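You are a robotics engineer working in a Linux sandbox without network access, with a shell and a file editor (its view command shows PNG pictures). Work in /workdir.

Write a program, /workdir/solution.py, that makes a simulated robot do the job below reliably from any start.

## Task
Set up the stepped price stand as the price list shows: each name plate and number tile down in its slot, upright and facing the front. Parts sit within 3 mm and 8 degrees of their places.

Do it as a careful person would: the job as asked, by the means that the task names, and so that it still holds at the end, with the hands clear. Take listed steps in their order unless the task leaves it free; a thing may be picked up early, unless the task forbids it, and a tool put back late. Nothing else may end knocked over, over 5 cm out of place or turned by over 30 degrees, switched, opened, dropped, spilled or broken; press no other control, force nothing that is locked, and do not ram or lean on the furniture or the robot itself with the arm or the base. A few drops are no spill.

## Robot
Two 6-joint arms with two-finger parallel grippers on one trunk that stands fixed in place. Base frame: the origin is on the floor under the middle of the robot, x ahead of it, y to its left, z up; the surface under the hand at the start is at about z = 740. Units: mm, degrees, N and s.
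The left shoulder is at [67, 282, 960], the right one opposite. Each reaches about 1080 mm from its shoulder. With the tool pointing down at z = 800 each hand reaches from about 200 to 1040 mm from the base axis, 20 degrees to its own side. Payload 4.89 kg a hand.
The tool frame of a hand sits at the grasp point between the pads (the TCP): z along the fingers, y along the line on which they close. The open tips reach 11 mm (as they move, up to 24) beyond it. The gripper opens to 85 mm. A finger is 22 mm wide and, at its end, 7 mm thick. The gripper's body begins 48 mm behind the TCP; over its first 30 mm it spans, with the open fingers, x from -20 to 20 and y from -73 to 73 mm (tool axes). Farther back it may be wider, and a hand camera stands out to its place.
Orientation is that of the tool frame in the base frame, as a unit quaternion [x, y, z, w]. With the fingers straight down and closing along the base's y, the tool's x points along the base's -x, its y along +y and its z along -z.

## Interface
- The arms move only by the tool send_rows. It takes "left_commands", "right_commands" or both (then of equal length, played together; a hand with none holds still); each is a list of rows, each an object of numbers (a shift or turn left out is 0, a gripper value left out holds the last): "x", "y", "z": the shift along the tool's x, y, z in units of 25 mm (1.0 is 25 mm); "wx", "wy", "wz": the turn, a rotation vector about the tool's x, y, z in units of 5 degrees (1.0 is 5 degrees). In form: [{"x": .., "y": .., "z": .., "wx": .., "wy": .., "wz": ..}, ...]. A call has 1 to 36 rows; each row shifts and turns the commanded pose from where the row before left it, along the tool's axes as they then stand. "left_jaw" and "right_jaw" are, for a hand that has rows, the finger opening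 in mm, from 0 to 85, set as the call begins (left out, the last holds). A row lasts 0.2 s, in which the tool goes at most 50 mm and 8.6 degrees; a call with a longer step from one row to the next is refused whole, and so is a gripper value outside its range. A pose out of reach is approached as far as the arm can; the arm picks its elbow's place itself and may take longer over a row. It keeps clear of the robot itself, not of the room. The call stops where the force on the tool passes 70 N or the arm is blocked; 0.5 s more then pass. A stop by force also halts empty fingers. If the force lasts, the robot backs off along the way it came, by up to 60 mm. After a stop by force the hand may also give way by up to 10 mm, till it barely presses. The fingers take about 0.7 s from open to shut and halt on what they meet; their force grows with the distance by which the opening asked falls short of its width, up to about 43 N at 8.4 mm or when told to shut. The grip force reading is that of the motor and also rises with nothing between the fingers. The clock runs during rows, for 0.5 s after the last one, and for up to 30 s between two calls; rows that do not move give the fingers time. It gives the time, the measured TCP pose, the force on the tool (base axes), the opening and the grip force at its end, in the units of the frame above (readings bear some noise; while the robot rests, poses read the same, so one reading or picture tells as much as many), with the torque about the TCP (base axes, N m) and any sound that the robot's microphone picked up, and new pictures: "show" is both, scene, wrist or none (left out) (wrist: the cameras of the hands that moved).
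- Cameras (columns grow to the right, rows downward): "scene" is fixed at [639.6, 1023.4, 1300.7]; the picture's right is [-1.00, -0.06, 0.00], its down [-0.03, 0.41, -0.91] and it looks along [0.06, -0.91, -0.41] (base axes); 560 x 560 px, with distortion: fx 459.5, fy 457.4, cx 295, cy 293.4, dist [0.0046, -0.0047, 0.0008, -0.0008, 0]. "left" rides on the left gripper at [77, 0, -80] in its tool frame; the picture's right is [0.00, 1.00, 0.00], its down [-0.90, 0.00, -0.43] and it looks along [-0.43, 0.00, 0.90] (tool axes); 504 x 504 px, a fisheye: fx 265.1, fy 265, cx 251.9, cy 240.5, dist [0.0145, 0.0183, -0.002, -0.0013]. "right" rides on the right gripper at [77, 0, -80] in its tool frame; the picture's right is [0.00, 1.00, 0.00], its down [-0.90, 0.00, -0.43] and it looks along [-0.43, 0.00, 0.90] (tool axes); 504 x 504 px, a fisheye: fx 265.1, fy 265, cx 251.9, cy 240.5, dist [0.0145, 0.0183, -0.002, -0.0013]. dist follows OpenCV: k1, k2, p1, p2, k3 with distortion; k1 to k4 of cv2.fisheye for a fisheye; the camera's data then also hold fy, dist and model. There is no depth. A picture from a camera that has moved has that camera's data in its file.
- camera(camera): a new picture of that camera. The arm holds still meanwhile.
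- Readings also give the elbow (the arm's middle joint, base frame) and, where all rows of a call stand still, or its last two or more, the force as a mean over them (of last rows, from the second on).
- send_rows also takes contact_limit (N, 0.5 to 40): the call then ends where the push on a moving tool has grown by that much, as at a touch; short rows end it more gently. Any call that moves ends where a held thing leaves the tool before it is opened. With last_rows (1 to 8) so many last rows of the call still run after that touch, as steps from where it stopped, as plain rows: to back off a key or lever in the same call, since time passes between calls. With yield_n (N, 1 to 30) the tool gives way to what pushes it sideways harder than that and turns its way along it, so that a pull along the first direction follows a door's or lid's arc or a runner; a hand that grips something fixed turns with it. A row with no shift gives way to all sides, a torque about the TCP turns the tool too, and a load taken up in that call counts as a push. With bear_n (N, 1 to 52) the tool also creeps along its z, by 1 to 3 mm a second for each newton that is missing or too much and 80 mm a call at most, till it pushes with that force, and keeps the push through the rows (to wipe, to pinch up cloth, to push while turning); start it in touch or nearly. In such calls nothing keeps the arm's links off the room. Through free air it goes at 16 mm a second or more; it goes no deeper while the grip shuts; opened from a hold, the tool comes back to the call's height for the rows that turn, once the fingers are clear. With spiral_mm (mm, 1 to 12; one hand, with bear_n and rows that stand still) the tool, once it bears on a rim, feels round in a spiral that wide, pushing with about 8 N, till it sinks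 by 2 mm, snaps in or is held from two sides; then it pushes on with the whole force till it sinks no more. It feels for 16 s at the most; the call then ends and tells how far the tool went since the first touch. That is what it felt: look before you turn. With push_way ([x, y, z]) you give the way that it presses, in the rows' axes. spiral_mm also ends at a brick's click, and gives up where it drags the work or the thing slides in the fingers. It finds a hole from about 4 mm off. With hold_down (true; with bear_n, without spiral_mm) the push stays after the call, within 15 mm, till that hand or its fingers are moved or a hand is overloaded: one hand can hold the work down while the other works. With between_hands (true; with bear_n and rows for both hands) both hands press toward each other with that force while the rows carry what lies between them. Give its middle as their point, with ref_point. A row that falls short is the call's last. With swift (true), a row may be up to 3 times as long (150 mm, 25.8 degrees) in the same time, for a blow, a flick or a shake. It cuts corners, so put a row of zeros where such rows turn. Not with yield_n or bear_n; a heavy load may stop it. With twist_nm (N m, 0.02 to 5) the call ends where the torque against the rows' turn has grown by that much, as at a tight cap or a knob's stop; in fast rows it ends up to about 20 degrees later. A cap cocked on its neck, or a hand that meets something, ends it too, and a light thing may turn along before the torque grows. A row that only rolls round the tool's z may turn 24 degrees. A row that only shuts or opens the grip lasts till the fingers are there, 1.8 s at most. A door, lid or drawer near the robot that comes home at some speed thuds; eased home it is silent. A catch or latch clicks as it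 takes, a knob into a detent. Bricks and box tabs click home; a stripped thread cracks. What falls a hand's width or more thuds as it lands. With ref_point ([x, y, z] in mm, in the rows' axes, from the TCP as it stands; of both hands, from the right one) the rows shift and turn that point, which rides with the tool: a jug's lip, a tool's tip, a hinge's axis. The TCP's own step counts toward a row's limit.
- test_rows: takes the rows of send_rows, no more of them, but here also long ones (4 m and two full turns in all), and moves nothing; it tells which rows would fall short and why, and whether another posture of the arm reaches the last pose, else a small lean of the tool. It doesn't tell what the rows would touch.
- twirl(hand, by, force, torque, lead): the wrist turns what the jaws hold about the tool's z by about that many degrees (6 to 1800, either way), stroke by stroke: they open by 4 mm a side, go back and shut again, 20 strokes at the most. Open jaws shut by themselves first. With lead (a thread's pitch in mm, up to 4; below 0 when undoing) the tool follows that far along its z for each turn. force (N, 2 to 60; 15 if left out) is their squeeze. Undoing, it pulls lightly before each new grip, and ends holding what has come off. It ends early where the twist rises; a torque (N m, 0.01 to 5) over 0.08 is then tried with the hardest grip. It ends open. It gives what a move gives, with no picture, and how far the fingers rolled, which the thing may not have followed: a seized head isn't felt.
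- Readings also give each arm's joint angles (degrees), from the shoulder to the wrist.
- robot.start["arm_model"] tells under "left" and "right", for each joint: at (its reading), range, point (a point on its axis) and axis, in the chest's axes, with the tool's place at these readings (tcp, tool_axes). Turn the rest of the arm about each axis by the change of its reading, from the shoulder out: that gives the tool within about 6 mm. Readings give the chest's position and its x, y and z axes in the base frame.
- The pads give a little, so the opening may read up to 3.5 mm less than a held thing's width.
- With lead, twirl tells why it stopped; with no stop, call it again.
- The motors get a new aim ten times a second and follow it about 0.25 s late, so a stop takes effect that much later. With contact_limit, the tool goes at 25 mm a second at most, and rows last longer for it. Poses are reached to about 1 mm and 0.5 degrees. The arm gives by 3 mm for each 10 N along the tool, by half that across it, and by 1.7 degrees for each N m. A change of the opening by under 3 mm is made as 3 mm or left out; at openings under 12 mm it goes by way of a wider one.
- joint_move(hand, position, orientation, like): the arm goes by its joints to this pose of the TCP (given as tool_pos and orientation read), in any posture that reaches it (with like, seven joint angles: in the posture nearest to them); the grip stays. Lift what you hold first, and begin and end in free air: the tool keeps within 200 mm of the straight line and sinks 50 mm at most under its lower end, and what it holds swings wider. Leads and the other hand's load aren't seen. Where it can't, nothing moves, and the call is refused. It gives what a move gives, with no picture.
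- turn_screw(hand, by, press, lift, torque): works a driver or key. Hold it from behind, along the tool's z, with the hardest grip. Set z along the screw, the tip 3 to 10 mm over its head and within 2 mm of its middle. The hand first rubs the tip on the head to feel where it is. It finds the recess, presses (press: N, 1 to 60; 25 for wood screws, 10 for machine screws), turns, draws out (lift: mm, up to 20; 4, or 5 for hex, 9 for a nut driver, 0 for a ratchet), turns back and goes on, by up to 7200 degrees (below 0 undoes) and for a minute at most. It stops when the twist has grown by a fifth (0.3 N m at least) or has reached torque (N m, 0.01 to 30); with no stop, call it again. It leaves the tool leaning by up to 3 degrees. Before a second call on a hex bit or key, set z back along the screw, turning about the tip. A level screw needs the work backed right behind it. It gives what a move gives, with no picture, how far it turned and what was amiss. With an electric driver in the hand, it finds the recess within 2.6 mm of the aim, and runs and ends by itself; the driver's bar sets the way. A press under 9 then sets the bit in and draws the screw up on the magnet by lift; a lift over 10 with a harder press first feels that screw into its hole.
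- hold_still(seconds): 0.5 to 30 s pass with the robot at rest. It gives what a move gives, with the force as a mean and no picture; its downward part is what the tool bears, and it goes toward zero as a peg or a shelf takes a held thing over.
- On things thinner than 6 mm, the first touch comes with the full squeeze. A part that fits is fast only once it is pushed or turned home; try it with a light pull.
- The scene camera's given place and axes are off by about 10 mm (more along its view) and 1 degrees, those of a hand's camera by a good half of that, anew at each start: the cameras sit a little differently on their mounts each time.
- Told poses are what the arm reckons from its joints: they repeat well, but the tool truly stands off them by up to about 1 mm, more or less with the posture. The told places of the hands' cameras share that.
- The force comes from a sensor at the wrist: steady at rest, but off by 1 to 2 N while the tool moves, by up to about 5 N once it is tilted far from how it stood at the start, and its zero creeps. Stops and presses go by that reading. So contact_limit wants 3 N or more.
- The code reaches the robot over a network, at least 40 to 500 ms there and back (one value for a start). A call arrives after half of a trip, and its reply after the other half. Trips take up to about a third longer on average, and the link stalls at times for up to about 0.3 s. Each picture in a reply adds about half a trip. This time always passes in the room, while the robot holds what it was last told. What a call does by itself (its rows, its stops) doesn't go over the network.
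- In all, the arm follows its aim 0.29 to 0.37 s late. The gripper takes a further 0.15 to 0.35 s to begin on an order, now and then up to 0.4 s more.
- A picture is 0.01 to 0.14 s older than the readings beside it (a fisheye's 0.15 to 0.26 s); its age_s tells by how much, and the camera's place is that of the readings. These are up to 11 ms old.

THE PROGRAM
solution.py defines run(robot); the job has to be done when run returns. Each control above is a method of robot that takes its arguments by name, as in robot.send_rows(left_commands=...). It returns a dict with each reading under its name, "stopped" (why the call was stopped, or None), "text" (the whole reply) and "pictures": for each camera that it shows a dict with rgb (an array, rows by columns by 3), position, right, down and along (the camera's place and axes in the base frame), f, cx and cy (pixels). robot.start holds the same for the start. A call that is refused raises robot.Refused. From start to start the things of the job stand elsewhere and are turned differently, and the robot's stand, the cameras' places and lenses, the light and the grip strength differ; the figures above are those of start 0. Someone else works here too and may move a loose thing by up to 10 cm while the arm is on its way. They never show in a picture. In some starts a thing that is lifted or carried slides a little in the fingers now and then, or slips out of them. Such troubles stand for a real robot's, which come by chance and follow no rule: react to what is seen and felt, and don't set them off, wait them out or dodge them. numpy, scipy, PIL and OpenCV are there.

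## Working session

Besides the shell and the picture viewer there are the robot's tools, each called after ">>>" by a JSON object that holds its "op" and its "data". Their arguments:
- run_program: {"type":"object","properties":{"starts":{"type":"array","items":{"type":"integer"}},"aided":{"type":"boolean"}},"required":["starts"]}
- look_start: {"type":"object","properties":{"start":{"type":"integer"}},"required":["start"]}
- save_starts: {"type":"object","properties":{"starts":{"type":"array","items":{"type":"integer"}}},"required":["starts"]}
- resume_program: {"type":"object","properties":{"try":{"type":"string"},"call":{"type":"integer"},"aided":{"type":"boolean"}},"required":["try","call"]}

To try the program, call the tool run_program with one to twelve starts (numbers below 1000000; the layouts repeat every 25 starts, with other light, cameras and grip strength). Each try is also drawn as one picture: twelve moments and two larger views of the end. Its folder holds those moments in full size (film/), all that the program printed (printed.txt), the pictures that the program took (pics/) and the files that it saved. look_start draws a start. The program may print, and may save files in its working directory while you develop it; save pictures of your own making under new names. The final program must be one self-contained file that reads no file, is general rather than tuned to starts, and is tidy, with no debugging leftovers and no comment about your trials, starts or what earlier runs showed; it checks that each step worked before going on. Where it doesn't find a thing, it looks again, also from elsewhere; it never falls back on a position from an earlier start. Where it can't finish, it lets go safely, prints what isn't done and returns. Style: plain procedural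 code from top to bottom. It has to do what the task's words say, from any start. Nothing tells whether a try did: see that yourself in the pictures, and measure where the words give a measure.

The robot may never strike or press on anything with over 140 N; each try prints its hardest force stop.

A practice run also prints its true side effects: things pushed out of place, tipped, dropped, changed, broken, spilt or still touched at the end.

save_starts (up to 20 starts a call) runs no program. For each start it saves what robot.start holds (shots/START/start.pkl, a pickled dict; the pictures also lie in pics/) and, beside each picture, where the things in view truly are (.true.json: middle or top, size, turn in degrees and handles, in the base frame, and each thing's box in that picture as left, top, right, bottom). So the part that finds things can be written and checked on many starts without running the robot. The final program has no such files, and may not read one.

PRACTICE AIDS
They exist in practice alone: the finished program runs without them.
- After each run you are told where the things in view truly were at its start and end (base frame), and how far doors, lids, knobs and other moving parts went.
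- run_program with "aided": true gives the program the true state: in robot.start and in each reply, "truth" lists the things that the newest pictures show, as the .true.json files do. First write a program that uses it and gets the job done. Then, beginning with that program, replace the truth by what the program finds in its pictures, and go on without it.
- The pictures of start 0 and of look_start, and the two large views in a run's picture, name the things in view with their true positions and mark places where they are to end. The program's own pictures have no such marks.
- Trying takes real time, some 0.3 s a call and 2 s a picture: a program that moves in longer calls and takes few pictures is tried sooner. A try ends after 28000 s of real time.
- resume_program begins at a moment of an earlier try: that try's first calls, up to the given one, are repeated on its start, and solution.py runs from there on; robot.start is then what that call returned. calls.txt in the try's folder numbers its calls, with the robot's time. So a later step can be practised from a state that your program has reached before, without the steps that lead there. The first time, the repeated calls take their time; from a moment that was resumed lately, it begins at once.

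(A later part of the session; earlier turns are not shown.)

View /workdir/tmp/a.png

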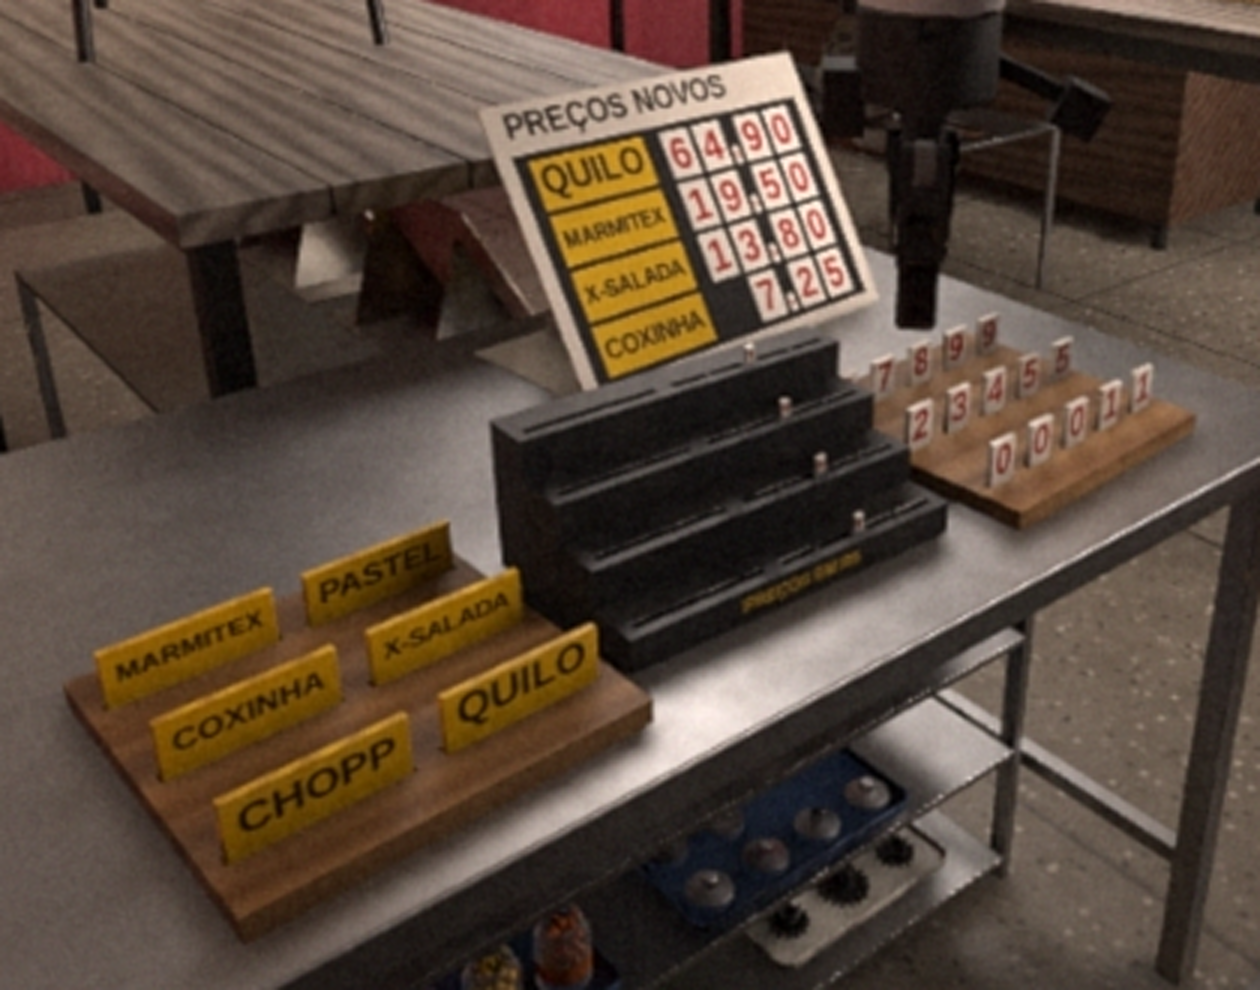

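View /workdir/tmp/sc0.png

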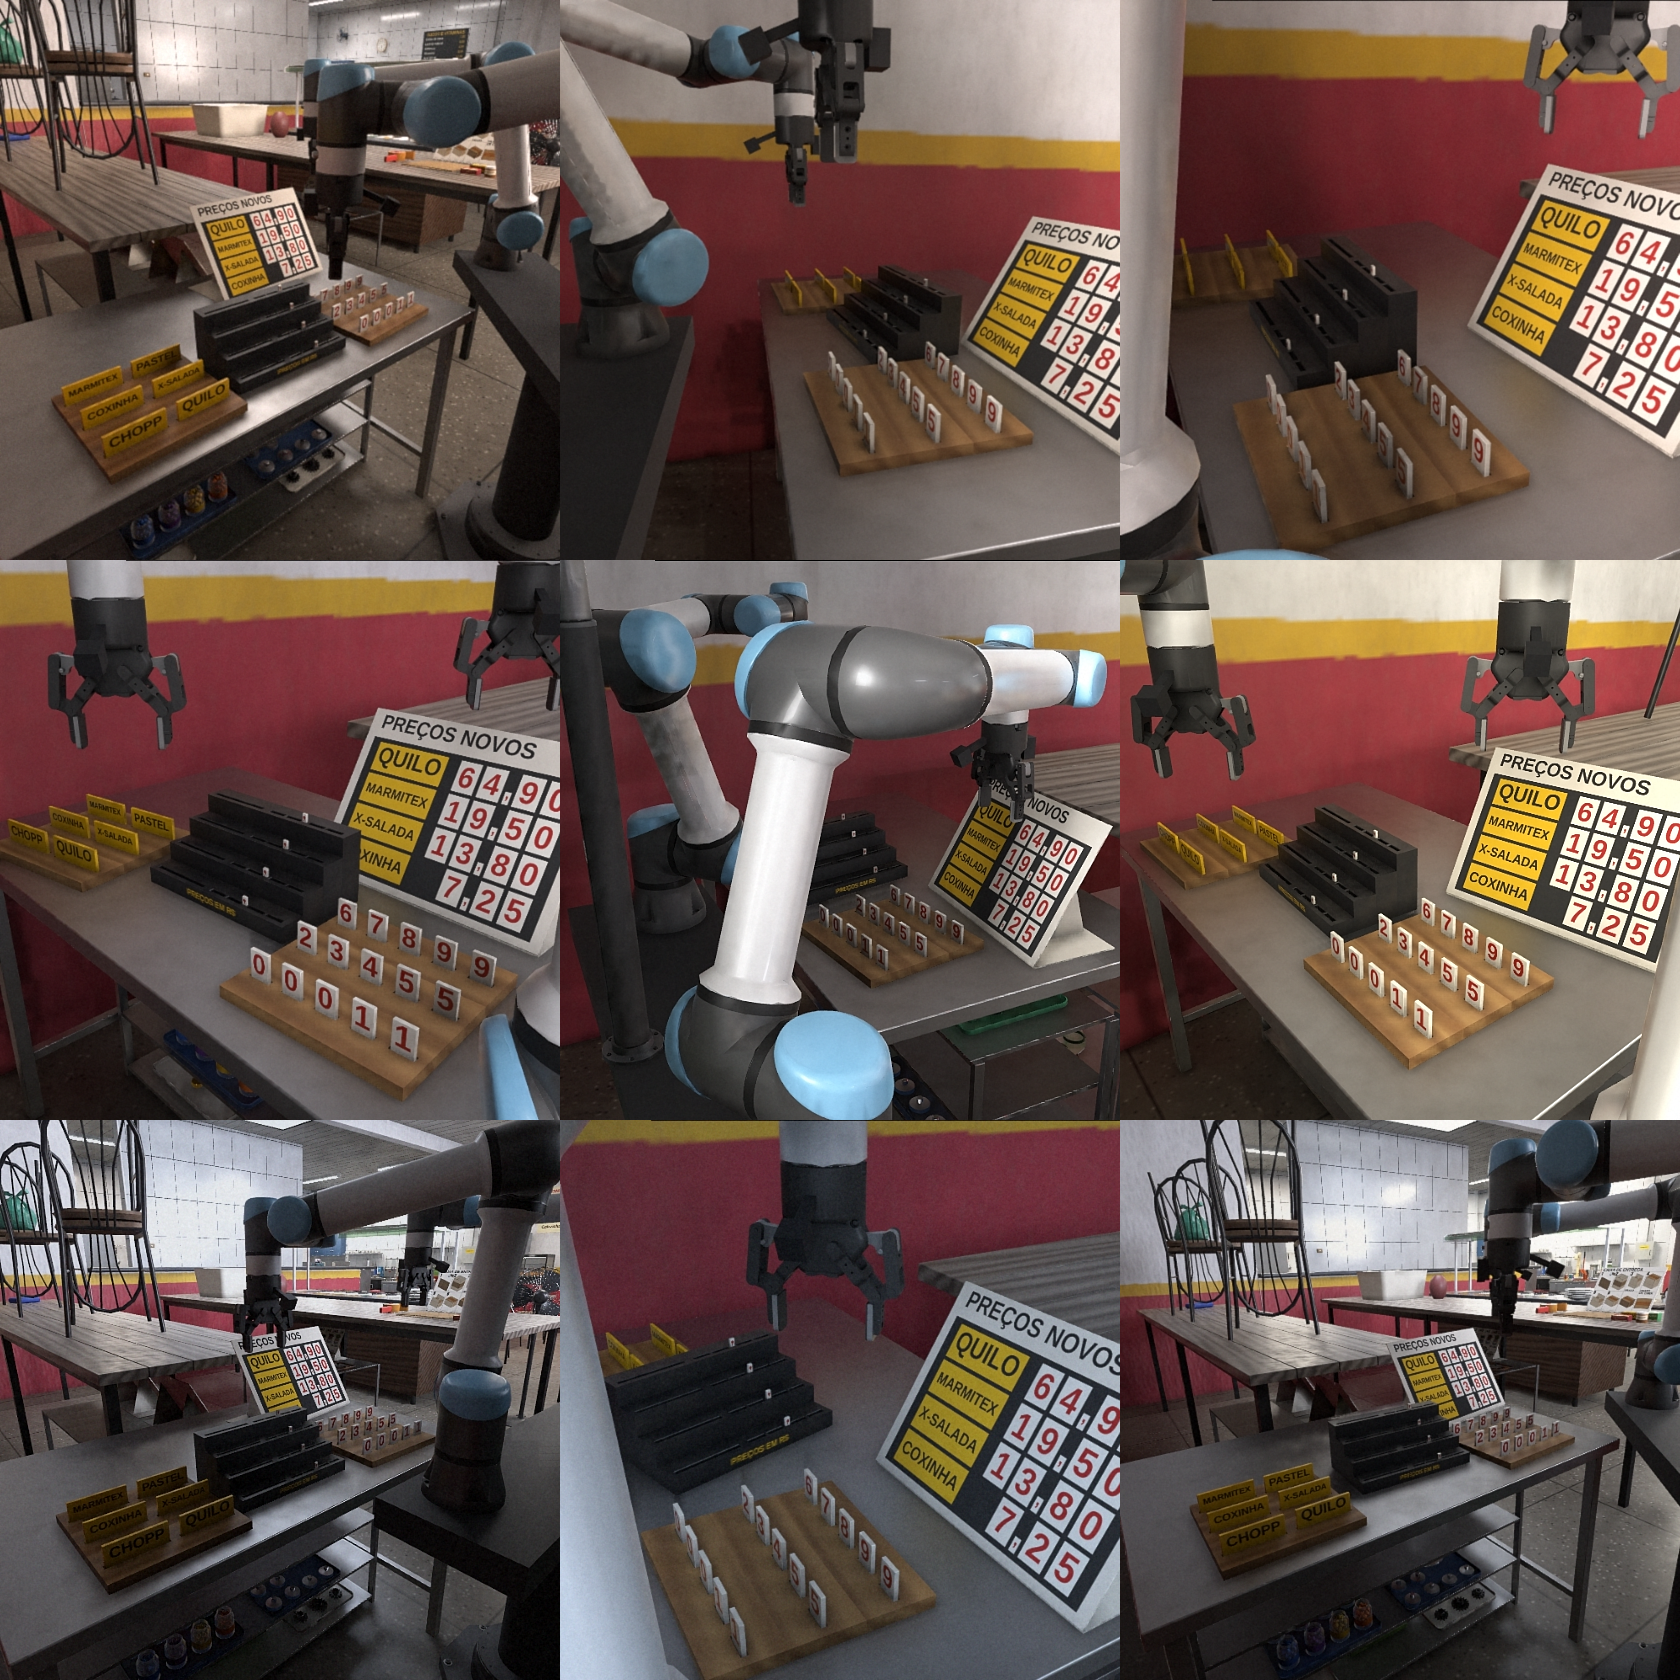

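View /workdir/tmp/sc1.png

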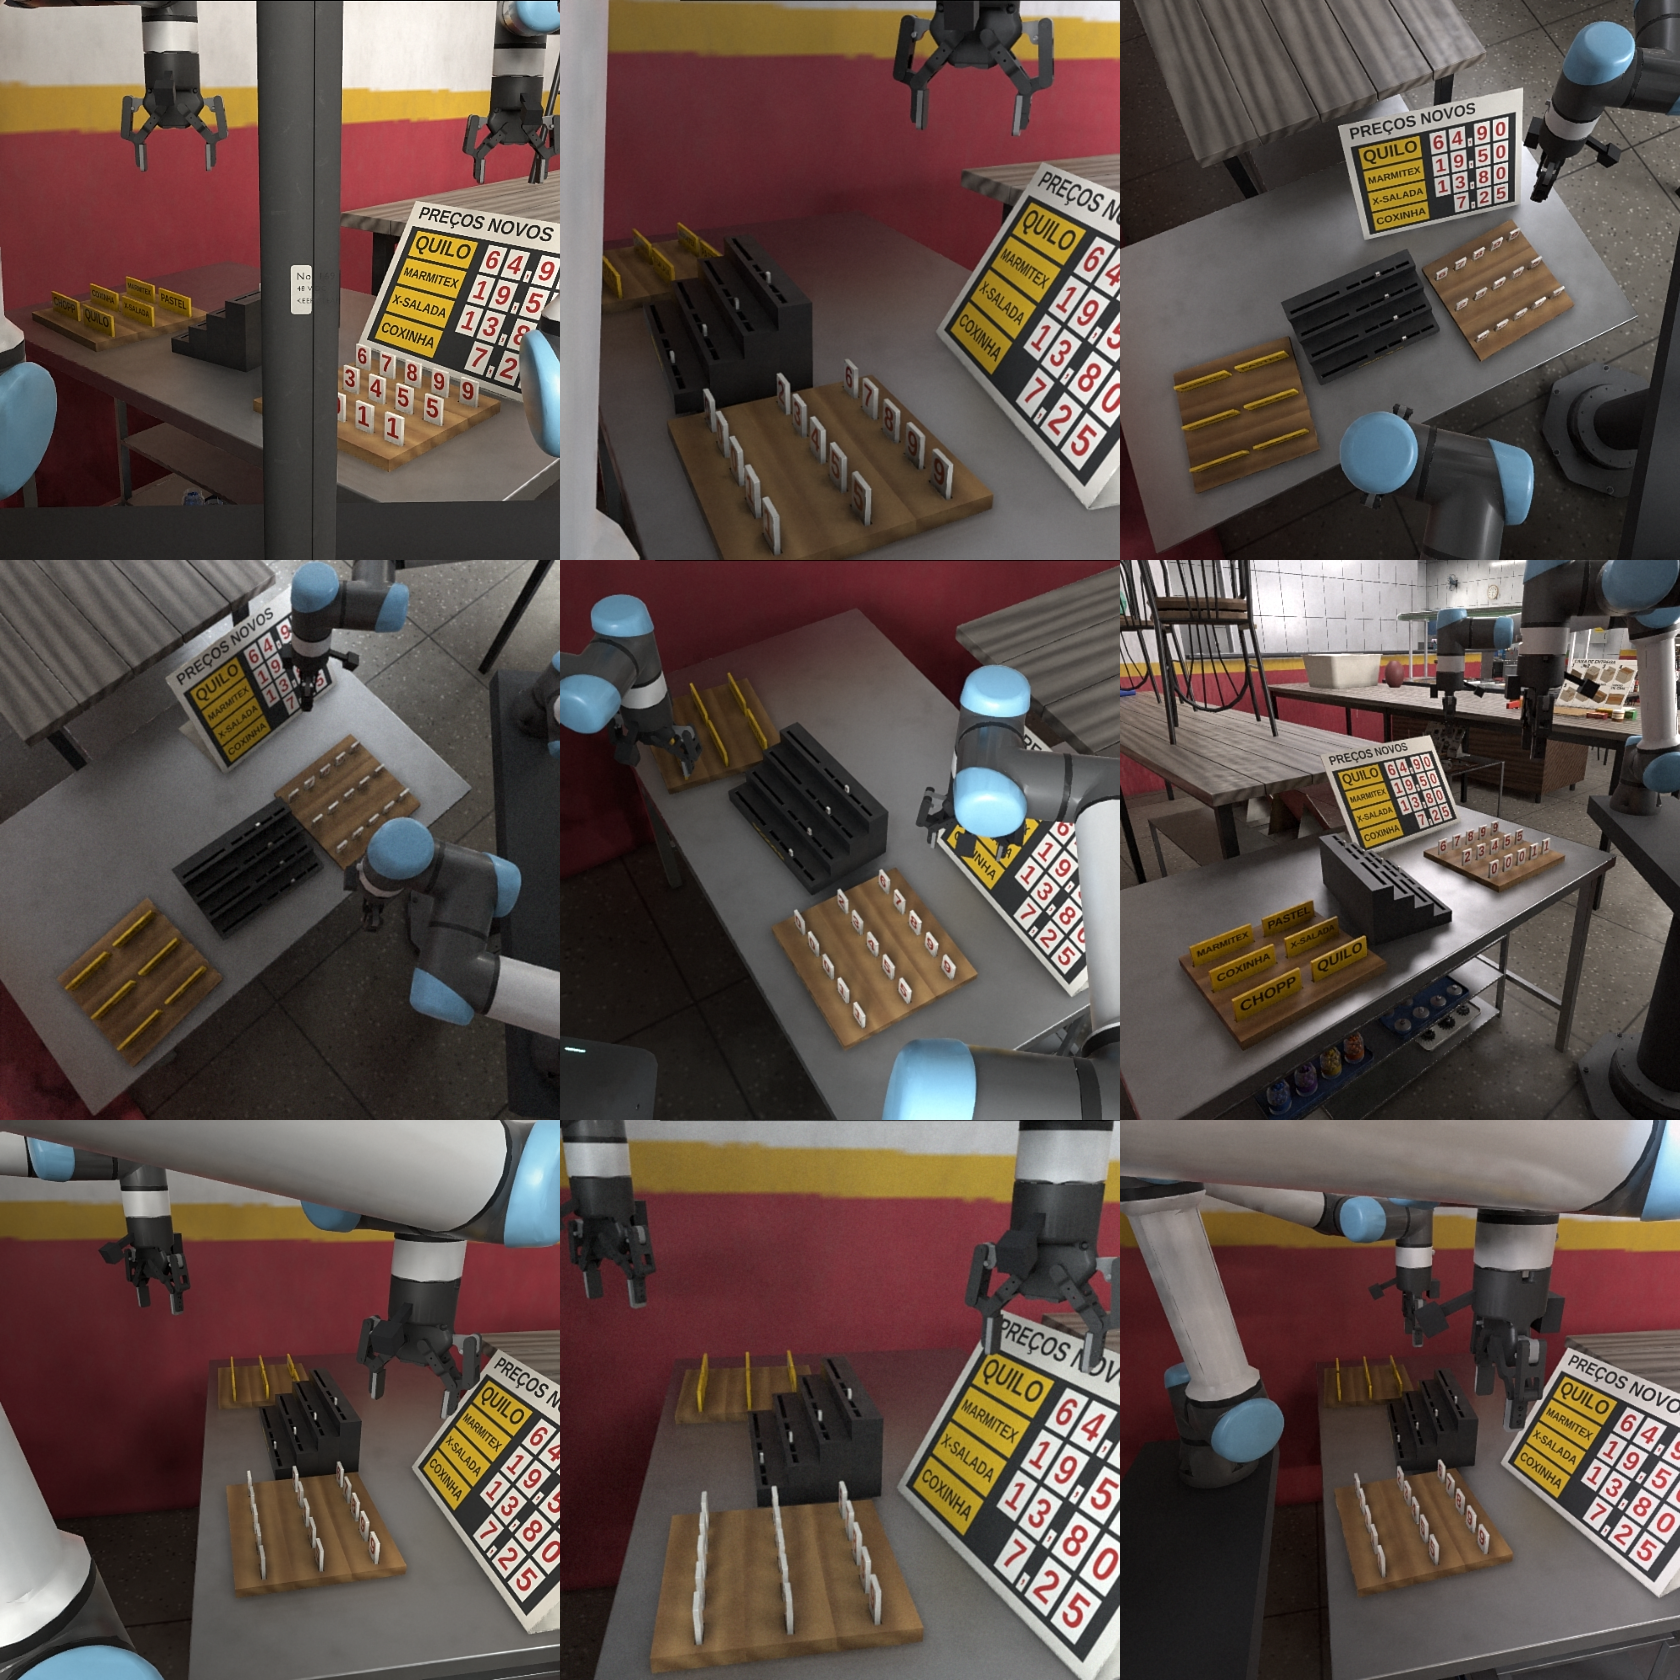

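View /workdir/tmp/sc2.png

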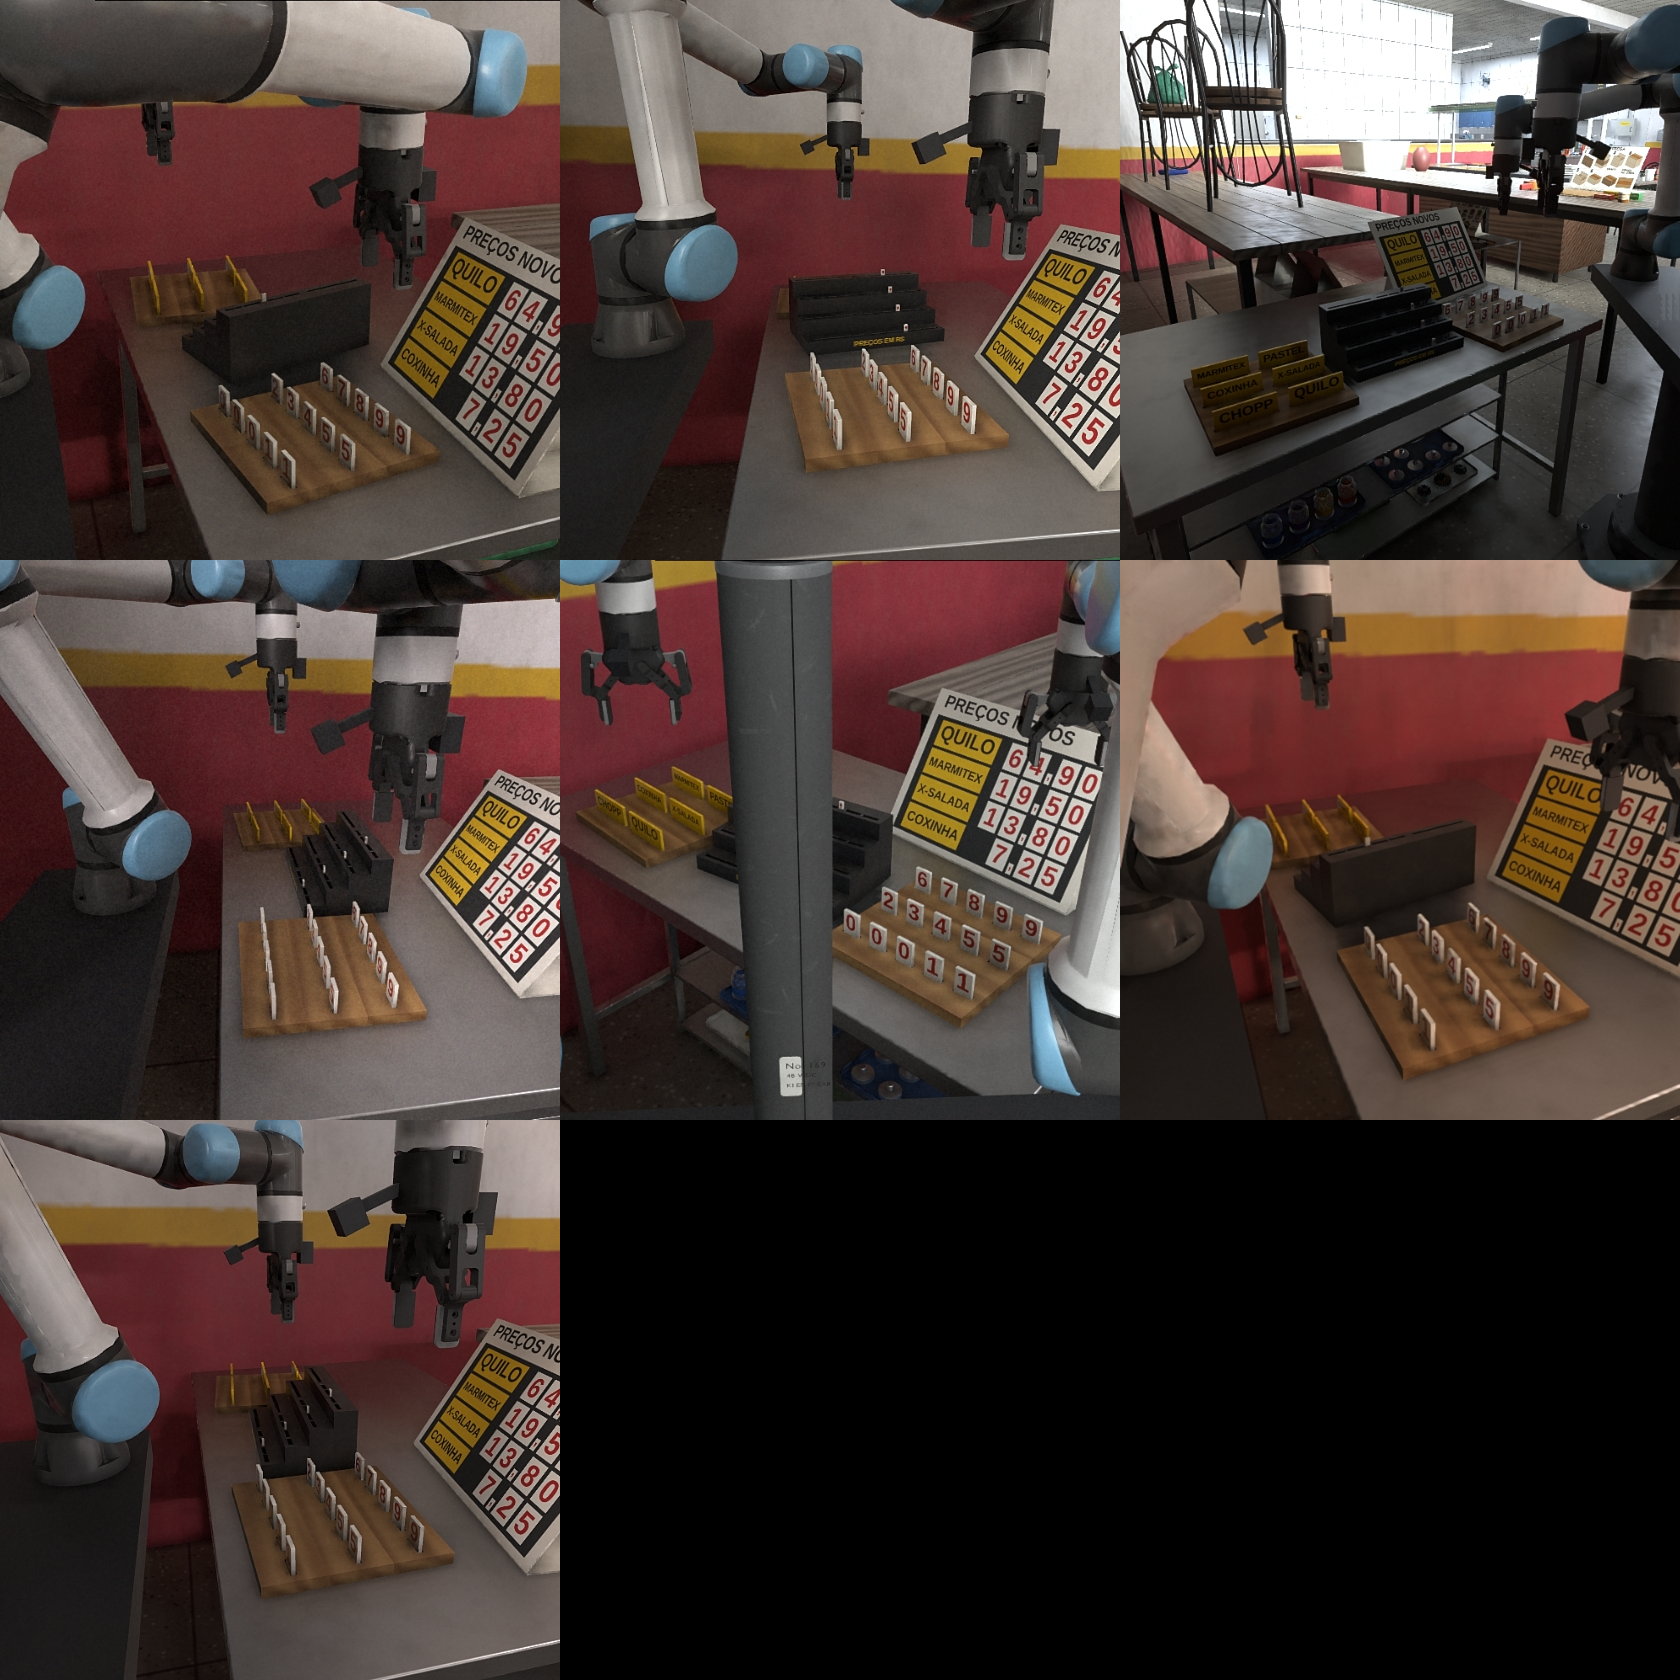

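```bash
cd /workdir; cat > tmp/t1.py <<'E'
import json,pickle,numpy as np
for i in range(25):
    s=pickle.load(open(f'shots/{i}/start.pkl','rb'))
    T=json.load(open(f'shots/{i}/pics/000_scene.true.json'))['things']
    d={}
    for t in T: d.setdefault(t['name'],t)
    st=d['stepped price stand']; a=np.radians(st['yaw']);R=np.array([[np.cos(a),np.sin(a)],[-np.sin(a),np.cos(a)]])
    rel=lambda n:(np.round(R@(np.array(d[n]['centre'][:2])-st['centre'][:2])),d[n]['yaw']-st['yaw'])
    print(i,len(T),st['centre'],st['yaw'],st['size'],'kilo',d['kilo name plate']['centre'],rel('kilo name plate'),'take',d['takeaway name plate']['centre'][:2],'four',d['number four tile']['centre'],rel('number four tile'))
    print('      ',s['left_tool_pos'],s['right_tool_pos'],s['chest position'],s['pictures']['scene']['position'],s['pictures']['left']['f'],s['pictures']['right']['f'], s['pictures']['left']['model'],s['pictures']['left']['rgb'].shape, np.round(s['pictures']['left']['position']-s['left_tool_pos']),s['pictures']['left']['along'])
E
python3 tmp/t1.py
```

```text
0 16 [739.0, 109.0, 809.0] -136.0 [304.0, 180.0, 138.0] kilo [842.0, 347.0, 772.0] (array([-239., -100.]), 3.0) take [1065.0, 324.0] four [520.0, -128.0, 772.0] (array([322.,  18.]), 5.0)
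       [610.1, 316.0, 1046.2] [667.5, -367.8, 1092.8] [0.0, -0.0, 959.9] [ 639.6 1023.4 1300.7] 265.1 265.1 fisheye (504, 504, 3) [-77.  -0.  79.] [ 4.293e-01 -3.000e-04 -9.031e-01]
1 16 [572.0, 506.0, 809.0] -82.0 [304.0, 180.0, 138.0] kilo [402.0, 758.0, 772.0] (array([-273., -133.]), -5.0) take [574.0, 903.0] four [505.0, 183.0, 772.0] (array([ 311., -111.]), -5.0)
       [382.9, 505.1, 1041.5] [381.2, 75.0, 1122.9] [-0.0, -0.0, 960.1] [ 287.2 -457.3 1111.5] 265.1 265.1 fisheye (504, 504, 3) [-77.   0.  79.] [ 0.4304  0.0014 -0.9026]
2 16 [804.0, -41.0, 809.0] -134.0 [304.0, 180.0, 138.0] kilo [893.0, 289.0, 772.0] (array([-299., -165.]), -4.0) take [1113.0, 244.0] four [553.0, -229.0, 772.0] (array([310., -50.]), -2.0)
       [540.7, 146.0, 1033.6] [653.8, -441.6, 1115.3] [0.0, 0.1, 960.1] [ -46.1 -504.2 1199.5] 265.1 265.1 fisheye (504, 504, 3) [-77.   1.  79.] [ 0.4303 -0.0017 -0.9027]
3 16 [800.0, -29.0, 809.0] -131.0 [304.0, 180.0, 138.0] kilo [862.0, 279.0, 772.0] (array([-273., -155.]), 7.0) take [1086.0, 288.0] four [521.0, -202.0, 772.0] (array([314., -97.]), 1.0)
       [552.8, 92.5, 1059.1] [618.3, -363.2, 1094.2] [0.1, 0.2, 960.2] [-183.9 -119.7 1240.1] 265.1 265.1 fisheye (504, 504, 3) [-77.  -0.  79.] [ 0.4307  0.0015 -0.9025]
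4 16 [491.0, 567.0, 809.0] 9.0 [304.0, 180.0, 138.0] kilo [326.0, 821.0, 772.0] (array([-123.,  277.]), -103.0) take [514.0, 943.0] four [461.0, 227.0, 772.0] (array([ -83., -331.]), -92.0)
       [389.4, 528.8, 1127.2] [560.0, 12.4, 1071.7] [0.1, -0.1, 960.4] [ -183.  -1025.1  1489. ] 265.1 265.1 fisheye (504, 504, 3) [-77.   0.  79.] [ 4.311e-01 -5.000e-04 -9.024e-01]
5 16 [834.0, 97.0, 809.0] -138.0 [304.0, 180.0, 138.0] kilo [888.0, 407.0, 772.0] (array([-248., -194.]), 4.0) take [1110.0, 380.0] four [571.0, -106.0, 772.0] (array([331., -25.]), 2.0)
       [529.7, 183.7, 1071.2] [515.5, -220.1, 1122.0] [-0.1, -0.1, 960.1] [-161.7 -166.5 1273.7] 265.1 265.1 fisheye (504, 504, 3) [-77.  -0.  79.] [ 0.4323 -0.0011 -0.9018]
6 16 [453.0, 567.0, 809.0] -90.0 [304.0, 180.0, 138.0] kilo [349.0, 806.0, 772.0] (array([-239., -104.]), 0.0) take [529.0, 940.0] four [454.0, 220.0, 772.0] (array([347.,   1.]), -2.0)
       [492.0, 552.4, 1046.1] [473.9, 12.7, 1111.9] [-0.0, -0.0, 959.8] [-294.7 1164.  1220.5] 265.1 265.1 fisheye (504, 504, 3) [-77.  -0.  80.] [ 4.291e-01  7.000e-04 -9.032e-01]
7 16 [811.0, 12.0, 809.0] -30.0 [304.0, 180.0, 138.0] kilo [851.0, 275.0, 772.0] (array([-97., 248.]), -100.0) take [1075.0, 262.0] four [516.0, -190.0, 772.0] (array([-154., -322.]), -107.0)
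       [535.0, 167.2, 1108.3] [499.0, -254.9, 1077.3] [-0.1, 0.2, 960.1] [-131.3 -447.5 1324.5] 265.1 265.1 fisheye (504, 504, 3) [-76.  -0.  80.] [ 0.4283  0.0014 -0.9036]
8 16 [777.0, -6.0, 809.0] -138.0 [304.0, 180.0, 138.0] kilo [869.0, 297.0, 772.0] (array([-271., -164.]), 3.0) take [1091.0, 265.0] four [510.0, -196.0, 772.0] (array([326., -37.]), 5.0)
       [533.3, 173.6, 1113.7] [548.4, -296.4, 1093.7] [0.1, -0.3, 960.0] [ 547.4 1033.9 1229.6] 265.1 265.1 fisheye (504, 504, 3) [-77.   0.  79.] [ 4.310e-01  5.000e-04 -9.023e-01]
9 16 [868.0, 53.0, 809.0] 143.0 [304.0, 180.0, 138.0] kilo [884.0, 369.0, 772.0] (array([ 177., -262.]), -281.0) take [1104.0, 324.0] four [526.0, -136.0, 772.0] (array([159., 357.]), -280.0)
       [537.4, 158.1, 1123.8] [623.7, -345.6, 1091.3] [0.1, -0.1, 960.0] [-562.7    4.5 1231.4] 265.1 265.1 fisheye (504, 504, 3) [-76.   0.  79.] [ 4.308e-01 -9.000e-04 -9.025e-01]
10 16 [774.0, 4.0, 809.0] -139.0 [304.0, 180.0, 138.0] kilo [892.0, 274.0, 772.0] (array([-266., -126.]), 8.0) take [1115.0, 258.0] four [557.0, -232.0, 772.0] (array([319.,  36.]), 3.0)
       [554.2, 87.4, 1099.0] [648.5, -353.4, 1112.2] [0.2, 0.0, 960.1] [ -38.1 -463.1 1216.3] 265.1 265.1 fisheye (504, 504, 3) [-76.  -0.  76.] [ 0.432  -0.001  -0.9018]
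11 16 [838.0, 94.0, 809.0] -135.0 [304.0, 180.0, 138.0] kilo [910.0, 403.0, 772.0] (array([-269., -168.]), -6.0) take [1127.0, 346.0] four [569.0, -100.0, 772.0] (array([327., -53.]), 5.0)
       [664.0, 357.3, 1094.0] [568.0, -185.0, 1118.7] [-0.0, 0.2, 960.0] [ 636.4  366.1 1876.5] 265.1 265.1 fisheye (504, 504, 3) [-77.   0.  79.] [ 4.306e-01 -9.000e-04 -9.025e-01]
12 16 [775.0, 63.0, 809.0] -139.0 [304.0, 180.0, 138.0] kilo [898.0, 340.0, 772.0] (array([-275., -128.]), 8.0) take [1122.0, 325.0] four [552.0, -155.0, 772.0] (array([311.,  18.]), 4.0)
       [535.3, 166.6, 1076.6] [672.0, -288.5, 1024.8] [0.1, 0.1, 960.1] [ 659.1  353.  1947.4] 265.1 265.1 fisheye (504, 504, 3) [-77.   0.  80.] [ 4.286e-01  8.000e-04 -9.035e-01]
13 16 [823.0, 108.0, 809.0] -129.0 [304.0, 180.0, 138.0] kilo [911.0, 417.0, 772.0] (array([-296., -126.]), -12.0) take [1129.0, 361.0] four [560.0, -96.0, 772.0] (array([324., -76.]), -6.0)
       [645.0, 286.0, 1051.9] [559.3, -224.9, 1105.3] [-0.1, 0.0, 960.0] [-128.  -243.5 1954.4] 265.1 265.1 fisheye (504, 504, 3) [-77.   0.  80.] [ 4.304e-01 -1.000e-04 -9.026e-01]
14 16 [809.0, 92.0, 809.0] -58.0 [304.0, 180.0, 138.0] kilo [854.0, 357.0, 772.0] (array([-201.,  179.]), -77.0) take [1076.0, 324.0] four [531.0, -146.0, 772.0] (array([  55., -362.]), -79.0)
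       [523.9, 199.2, 1113.8] [657.1, -319.1, 1061.5] [0.1, 0.1, 960.0] [ 690.3 1026.4 1291.3] 265.1 265.1 fisheye (504, 504, 3) [-77.  -0.  79.] [ 4.310e-01  9.000e-04 -9.024e-01]
15 16 [809.0, -35.0, 809.0] -132.0 [304.0, 180.0, 138.0] kilo [889.0, 267.0, 772.0] (array([-278., -143.]), -2.0) take [1111.0, 237.0] four [556.0, -227.0, 772.0] (array([312., -60.]), -1.0)
       [551.3, 102.2, 1101.2] [521.7, -409.7, 1064.1] [-0.1, 0.1, 959.9] [ 2.000e-01 -6.302e+02  1.307e+03] 265.1 265.1 fisheye (504, 504, 3) [-77.  -0.  79.] [ 0.4313  0.0015 -0.9022]
16 16 [827.0, 28.0, 809.0] -134.0 [304.0, 180.0, 138.0] kilo [873.0, 325.0, 772.0] (array([-246., -173.]), -2.0) take [1095.0, 289.0] four [552.0, -155.0, 772.0] (array([323., -71.]), -1.0)
       [602.9, 171.8, 1029.3] [647.9, -400.1, 1041.3] [-0.0, -0.0, 960.0] [  42.  -600.1 1225.2] 265.1 265.1 fisheye (504, 504, 3) [-77.   0.  79.] [ 4.317e-01  1.000e-04 -9.020e-01]
17 16 [528.0, 559.0, 809.0] -94.0 [304.0, 180.0, 138.0] kilo [325.0, 832.0, 772.0] (array([-258., -222.]), 2.0) take [510.0, 959.0] four [430.0, 230.0, 772.0] (array([335., -75.]), 9.0)
       [487.3, 529.8, 1020.9] [474.1, 7.0, 1104.7] [0.1, 0.0, 960.0] [ 287.7 -431.8 1335.2] 265.1 265.1 fisheye (504, 504, 3) [-77.  -0.  79.] [ 0.4311 -0.     -0.9023]
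18 16 [576.0, 520.0, 809.0] -165.0 [304.0, 180.0, 138.0] kilo [395.0, 767.0, 772.0] (array([ 111., -285.]), 69.0) take [587.0, 881.0] four [512.0, 181.0, 772.0] (array([150., 311.]), 83.0)
       [366.8, 483.0, 1124.5] [558.1, 49.6, 1044.0] [0.1, 0.0, 960.1] [ 151.9 -765.6 1330. ] 265.1 265.1 fisheye (504, 504, 3) [-78.  -0.  79.] [ 4.315e-01  4.000e-04 -9.021e-01]
19 16 [486.0, 599.0, 809.0] 12.0 [304.0, 180.0, 138.0] kilo [330.0, 809.0, 772.0] (array([-109.,  238.]), -102.0) take [510.0, 942.0] four [463.0, 234.0, 772.0] (array([ -98., -352.]), -96.0)
       [446.2, 666.5, 1051.5] [556.1, 72.6, 1020.8] [-0.1, 0.0, 960.0] [ 336. -445. 1097.] 265.1 265.1 fisheye (504, 504, 3) [-77.   0.  79.] [ 4.336e-01 -7.000e-04 -9.011e-01]
20 16 [794.0, 132.0, 809.0] -137.0 [304.0, 180.0, 138.0] kilo [901.0, 395.0, 772.0] (array([-258., -119.]), -1.0) take [1122.0, 352.0] four [536.0, -76.0, 772.0] (array([331., -24.]), 5.0)
       [483.2, 285.1, 1124.4] [528.9, -184.8, 1047.6] [0.0, -0.0, 960.0] [ 617.9 1136.4 1253.5] 265.1 265.1 fisheye (504, 504, 3) [-78.   0.  79.] [ 0.4316  0.001  -0.9021]
21 16 [517.0, 533.0, 809.0] -90.0 [304.0, 180.0, 138.0] kilo [356.0, 800.0, 772.0] (array([-267., -161.]), 4.0) take [525.0, 948.0] four [429.0, 219.0, 772.0] (array([314., -88.]), 0.0)
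       [390.0, 516.5, 1110.4] [471.0, 54.6, 1065.7] [0.0, -0.2, 960.0] [ 299.6 -379.1 1244.6] 265.1 265.1 fisheye (504, 504, 3) [-76.   0.  80.] [ 4.281e-01  4.000e-04 -9.038e-01]
22 16 [767.0, 13.0, 809.0] -127.0 [304.0, 180.0, 138.0] kilo [872.0, 290.0, 772.0] (array([-284.,  -83.]), -13.0) take [1090.0, 239.0] four [529.0, -219.0, 772.0] (array([329., -50.]), -9.0)
       [623.4, 218.6, 1089.3] [534.1, -377.1, 1055.6] [0.2, -0.0, 960.0] [-463.7  -15.9 1456.6] 265.1 265.1 fisheye (504, 504, 3) [-77.   0.  79.] [ 4.303e-01  1.000e-04 -9.028e-01]
23 16 [477.0, 565.0, 809.0] -170.0 [304.0, 180.0, 138.0] kilo [321.0, 793.0, 772.0] (array([ 114., -252.]), 79.0) take [503.0, 925.0] four [457.0, 222.0, 772.0] (array([ 79., 334.]), 81.0)
       [359.5, 537.7, 1115.3] [559.9, 18.9, 1062.4] [0.1, -0.2, 960.1] [ 149.5 -389.  1255.5] 265.1 265.1 fisheye (504, 504, 3) [-77.   0.  79.] [ 4.299e-01  7.000e-04 -9.028e-01]
24 16 [461.0, 550.0, 809.0] -94.0 [304.0, 180.0, 138.0] kilo [357.0, 823.0, 772.0] (array([-265., -123.]), -2.0) take [549.0, 938.0] four [441.0, 234.0, 772.0] (array([317.,   2.]), 6.0)
       [417.2, 469.6, 1033.9] [471.7, 44.4, 1088.3] [-0.2, -0.0, 960.2] [ 230.7 -390.3 1180.4] 265.1 265.1 fisheye (504, 504, 3) [-77.   0.  79.] [ 4.284e-01 -6.000e-04 -9.036e-01]
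```

>>> {"op": "look_start", "data": {"start": 7}}

```text
time: 0.0
left_tool_pos: [535.0, 167.2, 1108.3]
left_orientation: [-0.001, 1.0, 0.0, -0.001]
left_force: [0.0, 0.0, 0.0]
left_moment: [0.0, 0.0, 0.0]
left_gripper_width: 85.3
left_grasp_force: 0.0
left_joint angles: [13.6, 4.2, 0.0, 90.7, 94.8, 90.0, 13.7]
left_elbow: [87.9, 405.9, 1384.0]
right_tool_pos: [499.0, -254.9, 1077.3]
right_orientation: [0.0, 1.0, 0.0, 0.0]
right_force: [0.0, 0.0, 0.0]
right_moment: [0.0, 0.0, 0.0]
right_gripper_width: 85.3
right_grasp_force: 0.1
right_joint angles: [4.0, -5.0, 0.0, 104.4, 99.4, 90.0, 4.0]
right_elbow: [21.9, -416.0, 1383.1]
chest position: [-0.1, 0.2, 960.1]
chest axes: [[1.0, 0.0, 0.0], [0.0, 1.0, 0.0], [0.0, 0.0, 1.0]]
pictures: runs/003_start7/pics/000_scene.png, runs/003_start7/pics/000_right.png, runs/003_start7/pics/000_left.png
```

```bash
cd /workdir; python3 -c "
import pickle,cv2,numpy as np
S=[pickle.load(open(f'shots/{i}/start.pkl','rb')) for i in range(25)]
ims=[]
for i in [0,1,7,9,18,20]:
    ims+= [S[i]['pictures']['right']['rgb'],S[i]['pictures']['left']['rgb']]
cv2.imwrite(f'tmp/a.png',np.vstack([np.hstack(ims[r*4:r*4+4]) for r in range(3)])[:,:,::-1])
for s in S:
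    print([(p['f'],p['fy'],p['cx'],p['cy'],list(map(float,p['dist']))) for p in s['pictures'].values()])
"; cat shots/7/pics/000_left.true.json | head -c 1500
```

```text
[(459.5, 457.4, 295.0, 293.4, [0.0046, -0.0047, 0.0008, -0.0008, 0.0]), (265.1, 265.0, 251.9, 240.5, [0.0145, 0.0183, -0.002, -0.0013]), (265.1, 265.0, 251.9, 240.5, [0.0145, 0.0183, -0.002, -0.0013])]
[(477.6, 475.4, 295.0, 293.4, [0.0046, -0.0047, 0.0008, -0.0008, 0.0]), (265.1, 265.0, 251.9, 240.5, [0.0145, 0.0183, -0.002, -0.0013]), (265.1, 265.0, 251.9, 240.5, [0.0145, 0.0183, -0.002, -0.0013])]
[(650.7, 647.6, 295.0, 293.4, [0.0046, -0.0047, 0.0008, -0.0008, 0.0]), (265.1, 265.0, 251.9, 240.5, [0.0145, 0.0183, -0.002, -0.0013]), (265.1, 265.0, 251.9, 240.5, [0.0145, 0.0183, -0.002, -0.0013])]
[(672.1, 669.0, 295.0, 293.4, [0.0046, -0.0047, 0.0008, -0.0008, 0.0]), (265.1, 265.0, 251.9, 240.5, [0.0145, 0.0183, -0.002, -0.0013]), (265.1, 265.0, 251.9, 240.5, [0.0145, 0.0183, -0.002, -0.0013])]
[(778.6, 775.0, 295.0, 293.4, [0.0046, -0.0047, 0.0008, -0.0008, 0.0]), (265.1, 265.0, 251.9, 240.5, [0.0145, 0.0183, -0.002, -0.0013]), (265.1, 265.0, 251.9, 240.5, [0.0145, 0.0183, -0.002, -0.0013])]
[(584.9, 582.2, 295.0, 293.4, [0.0046, -0.0047, 0.0008, -0.0008, 0.0]), (265.1, 265.0, 251.9, 240.5, [0.0145, 0.0183, -0.002, -0.0013]), (265.1, 265.0, 251.9, 240.5, [0.0145, 0.0183, -0.002, -0.0013])]
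[(450.8, 448.7, 295.0, 293.4, [0.0046, -0.0047, 0.0008, -0.0008, 0.0]), (265.1, 265.0, 251.9, 240.5, [0.0145, 0.0183, -0.002, -0.0013]), (265.1, 265.0, 251.9, 240.5, [0.0145, 0.0183, -0.002, -0.0013])]
[(731.2, 727.8, 295.0, 293.4, [0.0046, -0.0047, 0.0008, -0.0008, 0.0]), (265.1, 265.0, 251.9, 240.5, [0.0145, 0.0183, -0.002, -0.0013]), (265.1, 265.0, 251.9, 240.5, [0.0145, 0.0183, -0.002, -0.0013])]
[(450.5, 448.4, 295.0, 293.4, [0.0046, -0.0047, 0.0008, -0.0008, 0.0]), (265.1, 265.0, 251.9, 240.5, [0.0145, 0.0183, -0.002, -0.0013]), (265.1, 265.0, 251.9, 240.5, [0.0145, 0.0183, -0.002, -0.0013])]
[(778.6, 775.0, 295.0, 293.4, [0.0046, -0.0047, 0.0008, -0.0008, 0.0]), (265.1, 265.0, 251.9, 240.5, [0.0145, 0.0183, -0.002, -0.0013]), (265.1, 265.0, 251.9, 240.5, [0.0145, 0.0183, -0.002, -0.0013])]
[(695.7, 692.5, 295.0, 293.4, [0.0046, -0.0047, 0.0008, -0.0008, 0.0]), (265.1, 265.0, 251.9, 240.5, [0.0145, 0.0183, -0.002, -0.0013]), (265.1, 265.0, 251.9, 240.5, [0.0145, 0.0183, -0.002, -0.0013])]
[(487.5, 485.2, 295.0, 293.4, [0.0046, -0.0047, 0.0008, -0.0008, 0.0]), (265.1, 265.0, 251.9, 240.5, [0.0145, 0.0183, -0.002, -0.0013]), (265.1, 265.0, 251.9, 240.5, [0.0145, 0.0183, -0.002, -0.0013])]
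[(505.6, 503.3, 295.0, 293.4, [0.0046, -0.0047, 0.0008, -0.0008, 0.0]), (265.1, 265.0, 251.9, 240.5, [0.0145, 0.0183, -0.002, -0.0013]), (265.1, 265.0, 251.9, 240.5, [0.0145, 0.0183, -0.002, -0.0013])]
[(778.6, 775.0, 295.0, 293.4, [0.0046, -0.0047, 0.0008, -0.0008, 0.0]), (265.1, 265.0, 251.9, 240.5, [0.0145, 0.0183, -0.002, -0.0013]), (265.1, 265.0, 251.9, 240.5, [0.0145, 0.0183, -0.002, -0.0013])]
[(468.2, 466.0, 295.0, 293.4, [0.0046, -0.0047, 0.0008, -0.0008, 0.0]), (265.1, 265.0, 251.9, 240.5, [0.0145, 0.0183, -0.002, -0.0013]), (265.1, 265.0, 251.9, 240.5, [0.0145, 0.0183, -0.002, -0.0013])]
[(477.1, 474.9, 295.0, 293.4, [0.0046, -0.0047, 0.0008, -0.0008, 0.0]), (265.1, 265.0, 251.9, 240.5, [0.0145, 0.0183, -0.002, -0.0013]), (265.1, 265.0, 251.9, 240.5, [0.0145, 0.0183, -0.002, -0.0013])]
[(661.8, 658.7, 295.0, 293.4, [0.0046, -0.0047, 0.0008, -0.0008, 0.0]), (265.1, 265.0, 251.9, 240.5, [0.0145, 0.0183, -0.002, -0.0013]), (265.1, 265.0, 251.9, 240.5, [0.0145, 0.0183, -0.002, -0.0013])]
[(451.4, 449.3, 295.0, 293.4, [0.0046, -0.0047, 0.0008, -0.0008, 0.0]), (265.1, 265.0, 251.9, 240.5, [0.0145, 0.0183, -0.002, -0.0013]), (265.1, 265.0, 251.9, 240.5, [0.0145, 0.0183, -0.002, -0.0013])]
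[(778.6, 775.0, 295.0, 293.4, [0.0046, -0.0047, 0.0008, -0.0008, 0.0]), (265.1, 265.0, 251.9, 240.5, [0.0145, 0.0183, -0.002, -0.0013]), (265.1, 265.0, 251.9, 240.5, [0.0145, 0.0183, -0.002, -0.0013])]
[(490.4, 488.1, 295.0, 293.4, [0.0046, -0.0047, 0.0008, -0.0008, 0.0]), (265.1, 265.0, 251.9, 240.5, [0.0145, 0.0183, -0.002, -0.0013]), (265.1, 265.0, 251.9, 240.5, [0.0145, 0.0183, -0.002, -0.0013])]
[(456.8, 454.6, 295.0, 293.4, [0.0046, -0.0047, 0.0008, -0.0008, 0.0]), (265.1, 265.0, 251.9, 240.5, [0.0145, 0.0183, -0.002, -0.0013]), (265.1, 265.0, 251.9, 240.5, [0.0145, 0.0183, -0.002, -0.0013])]
[(445.5, 443.4, 295.0, 293.4, [0.0046, -0.0047, 0.0008, -0.0008, 0.0]), (265.1, 265.0, 251.9, 240.5, [0.0145, 0.0183, -0.002, -0.0013]), (265.1, 265.0, 251.9, 240.5, [0.0145, 0.0183, -0.002, -0.0013])]
[(778.6, 775.0, 295.0, 293.4, [0.0046, -0.0047, 0.0008, -0.0008, 0.0]), (265.1, 265.0, 251.9, 240.5, [0.0145, 0.0183, -0.002, -0.0013]), (265.1, 265.0, 251.9, 240.5, [0.0145, 0.0183, -0.002, -0.0013])]
[(579.5, 576.8, 295.0, 293.4, [0.0046, -0.0047, 0.0008, -0.0008, 0.0]), (265.1, 265.0, 251.9, 240.5, [0.0145, 0.0183, -0.002, -0.0013]), (265.1, 265.0, 251.9, 240.5, [0.0145, 0.0183, -0.002, -0.0013])]
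[(496.3, 494.0, 295.0, 293.4, [0.0046, -0.0047, 0.0008, -0.0008, 0.0]), (265.1, 265.0, 251.9, 240.5, [0.0145, 0.0183, -0.002, -0.0013]), (265.1, 265.0, 251.9, 240.5, [0.0145, 0.0183, -0.002, -0.0013])]
{"time_s": 0.0, "things": [{"name": "stepped price stand", "centre": [811.0, 12.0, 809.0], "size": [304.0, 180.0, 138.0], "yaw": -30.0, "tilt": 0, "foot_top_z": [740.0, 878.0], "box": [136, 223, 251, 394]}, {"name": "kilo name plate", "centre": [851.0, 275.0, 772.0], "size": [112.0, 6.0, 52.0], "yaw": -130.0, "tilt": 0, "foot_top_z": [746.0, 798.0], "box": [281, 305, 322, 345]}, {"name": "number six tile", "centre": [655.0, -184.0, 772.0], "size": [30.0, 6.0, 52.0], "yaw": -137.0, "tilt": 0, "foot_top_z": [746.0, 798.0], "box": [66, 232, 88, 252]}, {"name": "number four tile", "centre": [516.0, -190.0, 772.0], "size": [30.0, 6.0, 52.0], "yaw": -137.0, "tilt": 0, "foot_top_z": [746.0, 798.0], "box": [46, 164, 72, 183]}, {"name": "number nine tile", "centre": [538.0, -292.0, 772.0], "size": [30.0, 6.0, 52.0], "yaw": -137.0, "tilt": 0, "foot_top_z": [746.0, 798.0], "box": [14, 179, 39, 199]}, {"name": "number zero tile", "centre": [532.0, -52.0, 772.0], "size": [30.0, 6.0, 52.0], "yaw": -137.0, "tilt": 0, "foot_top_z": [746.0, 798.0], "box": [109, 166, 135, 187]}, {"name": "takeaway name plate", "centre": [1075.0, 262.0, 772.0], "size": [112.0, 6.0, 52.0], "yaw": -130.0, "tilt": 0, "foot_top_z": [746.0, 798.0], "box": [270, 369, 304, 398]}, {"name": "number one tile", "centre": [416.0, -160.0, 772.0], "size": [30.0, 6.0, 52.0], "yaw": -137.0, "tilt": 0, "foot_top_z": [746.0, 798.0], "box": [49, 105, 80, 128]}, {"name": "number nine tile", "centre": [499.0, -328.0, 772.0], "size"
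```

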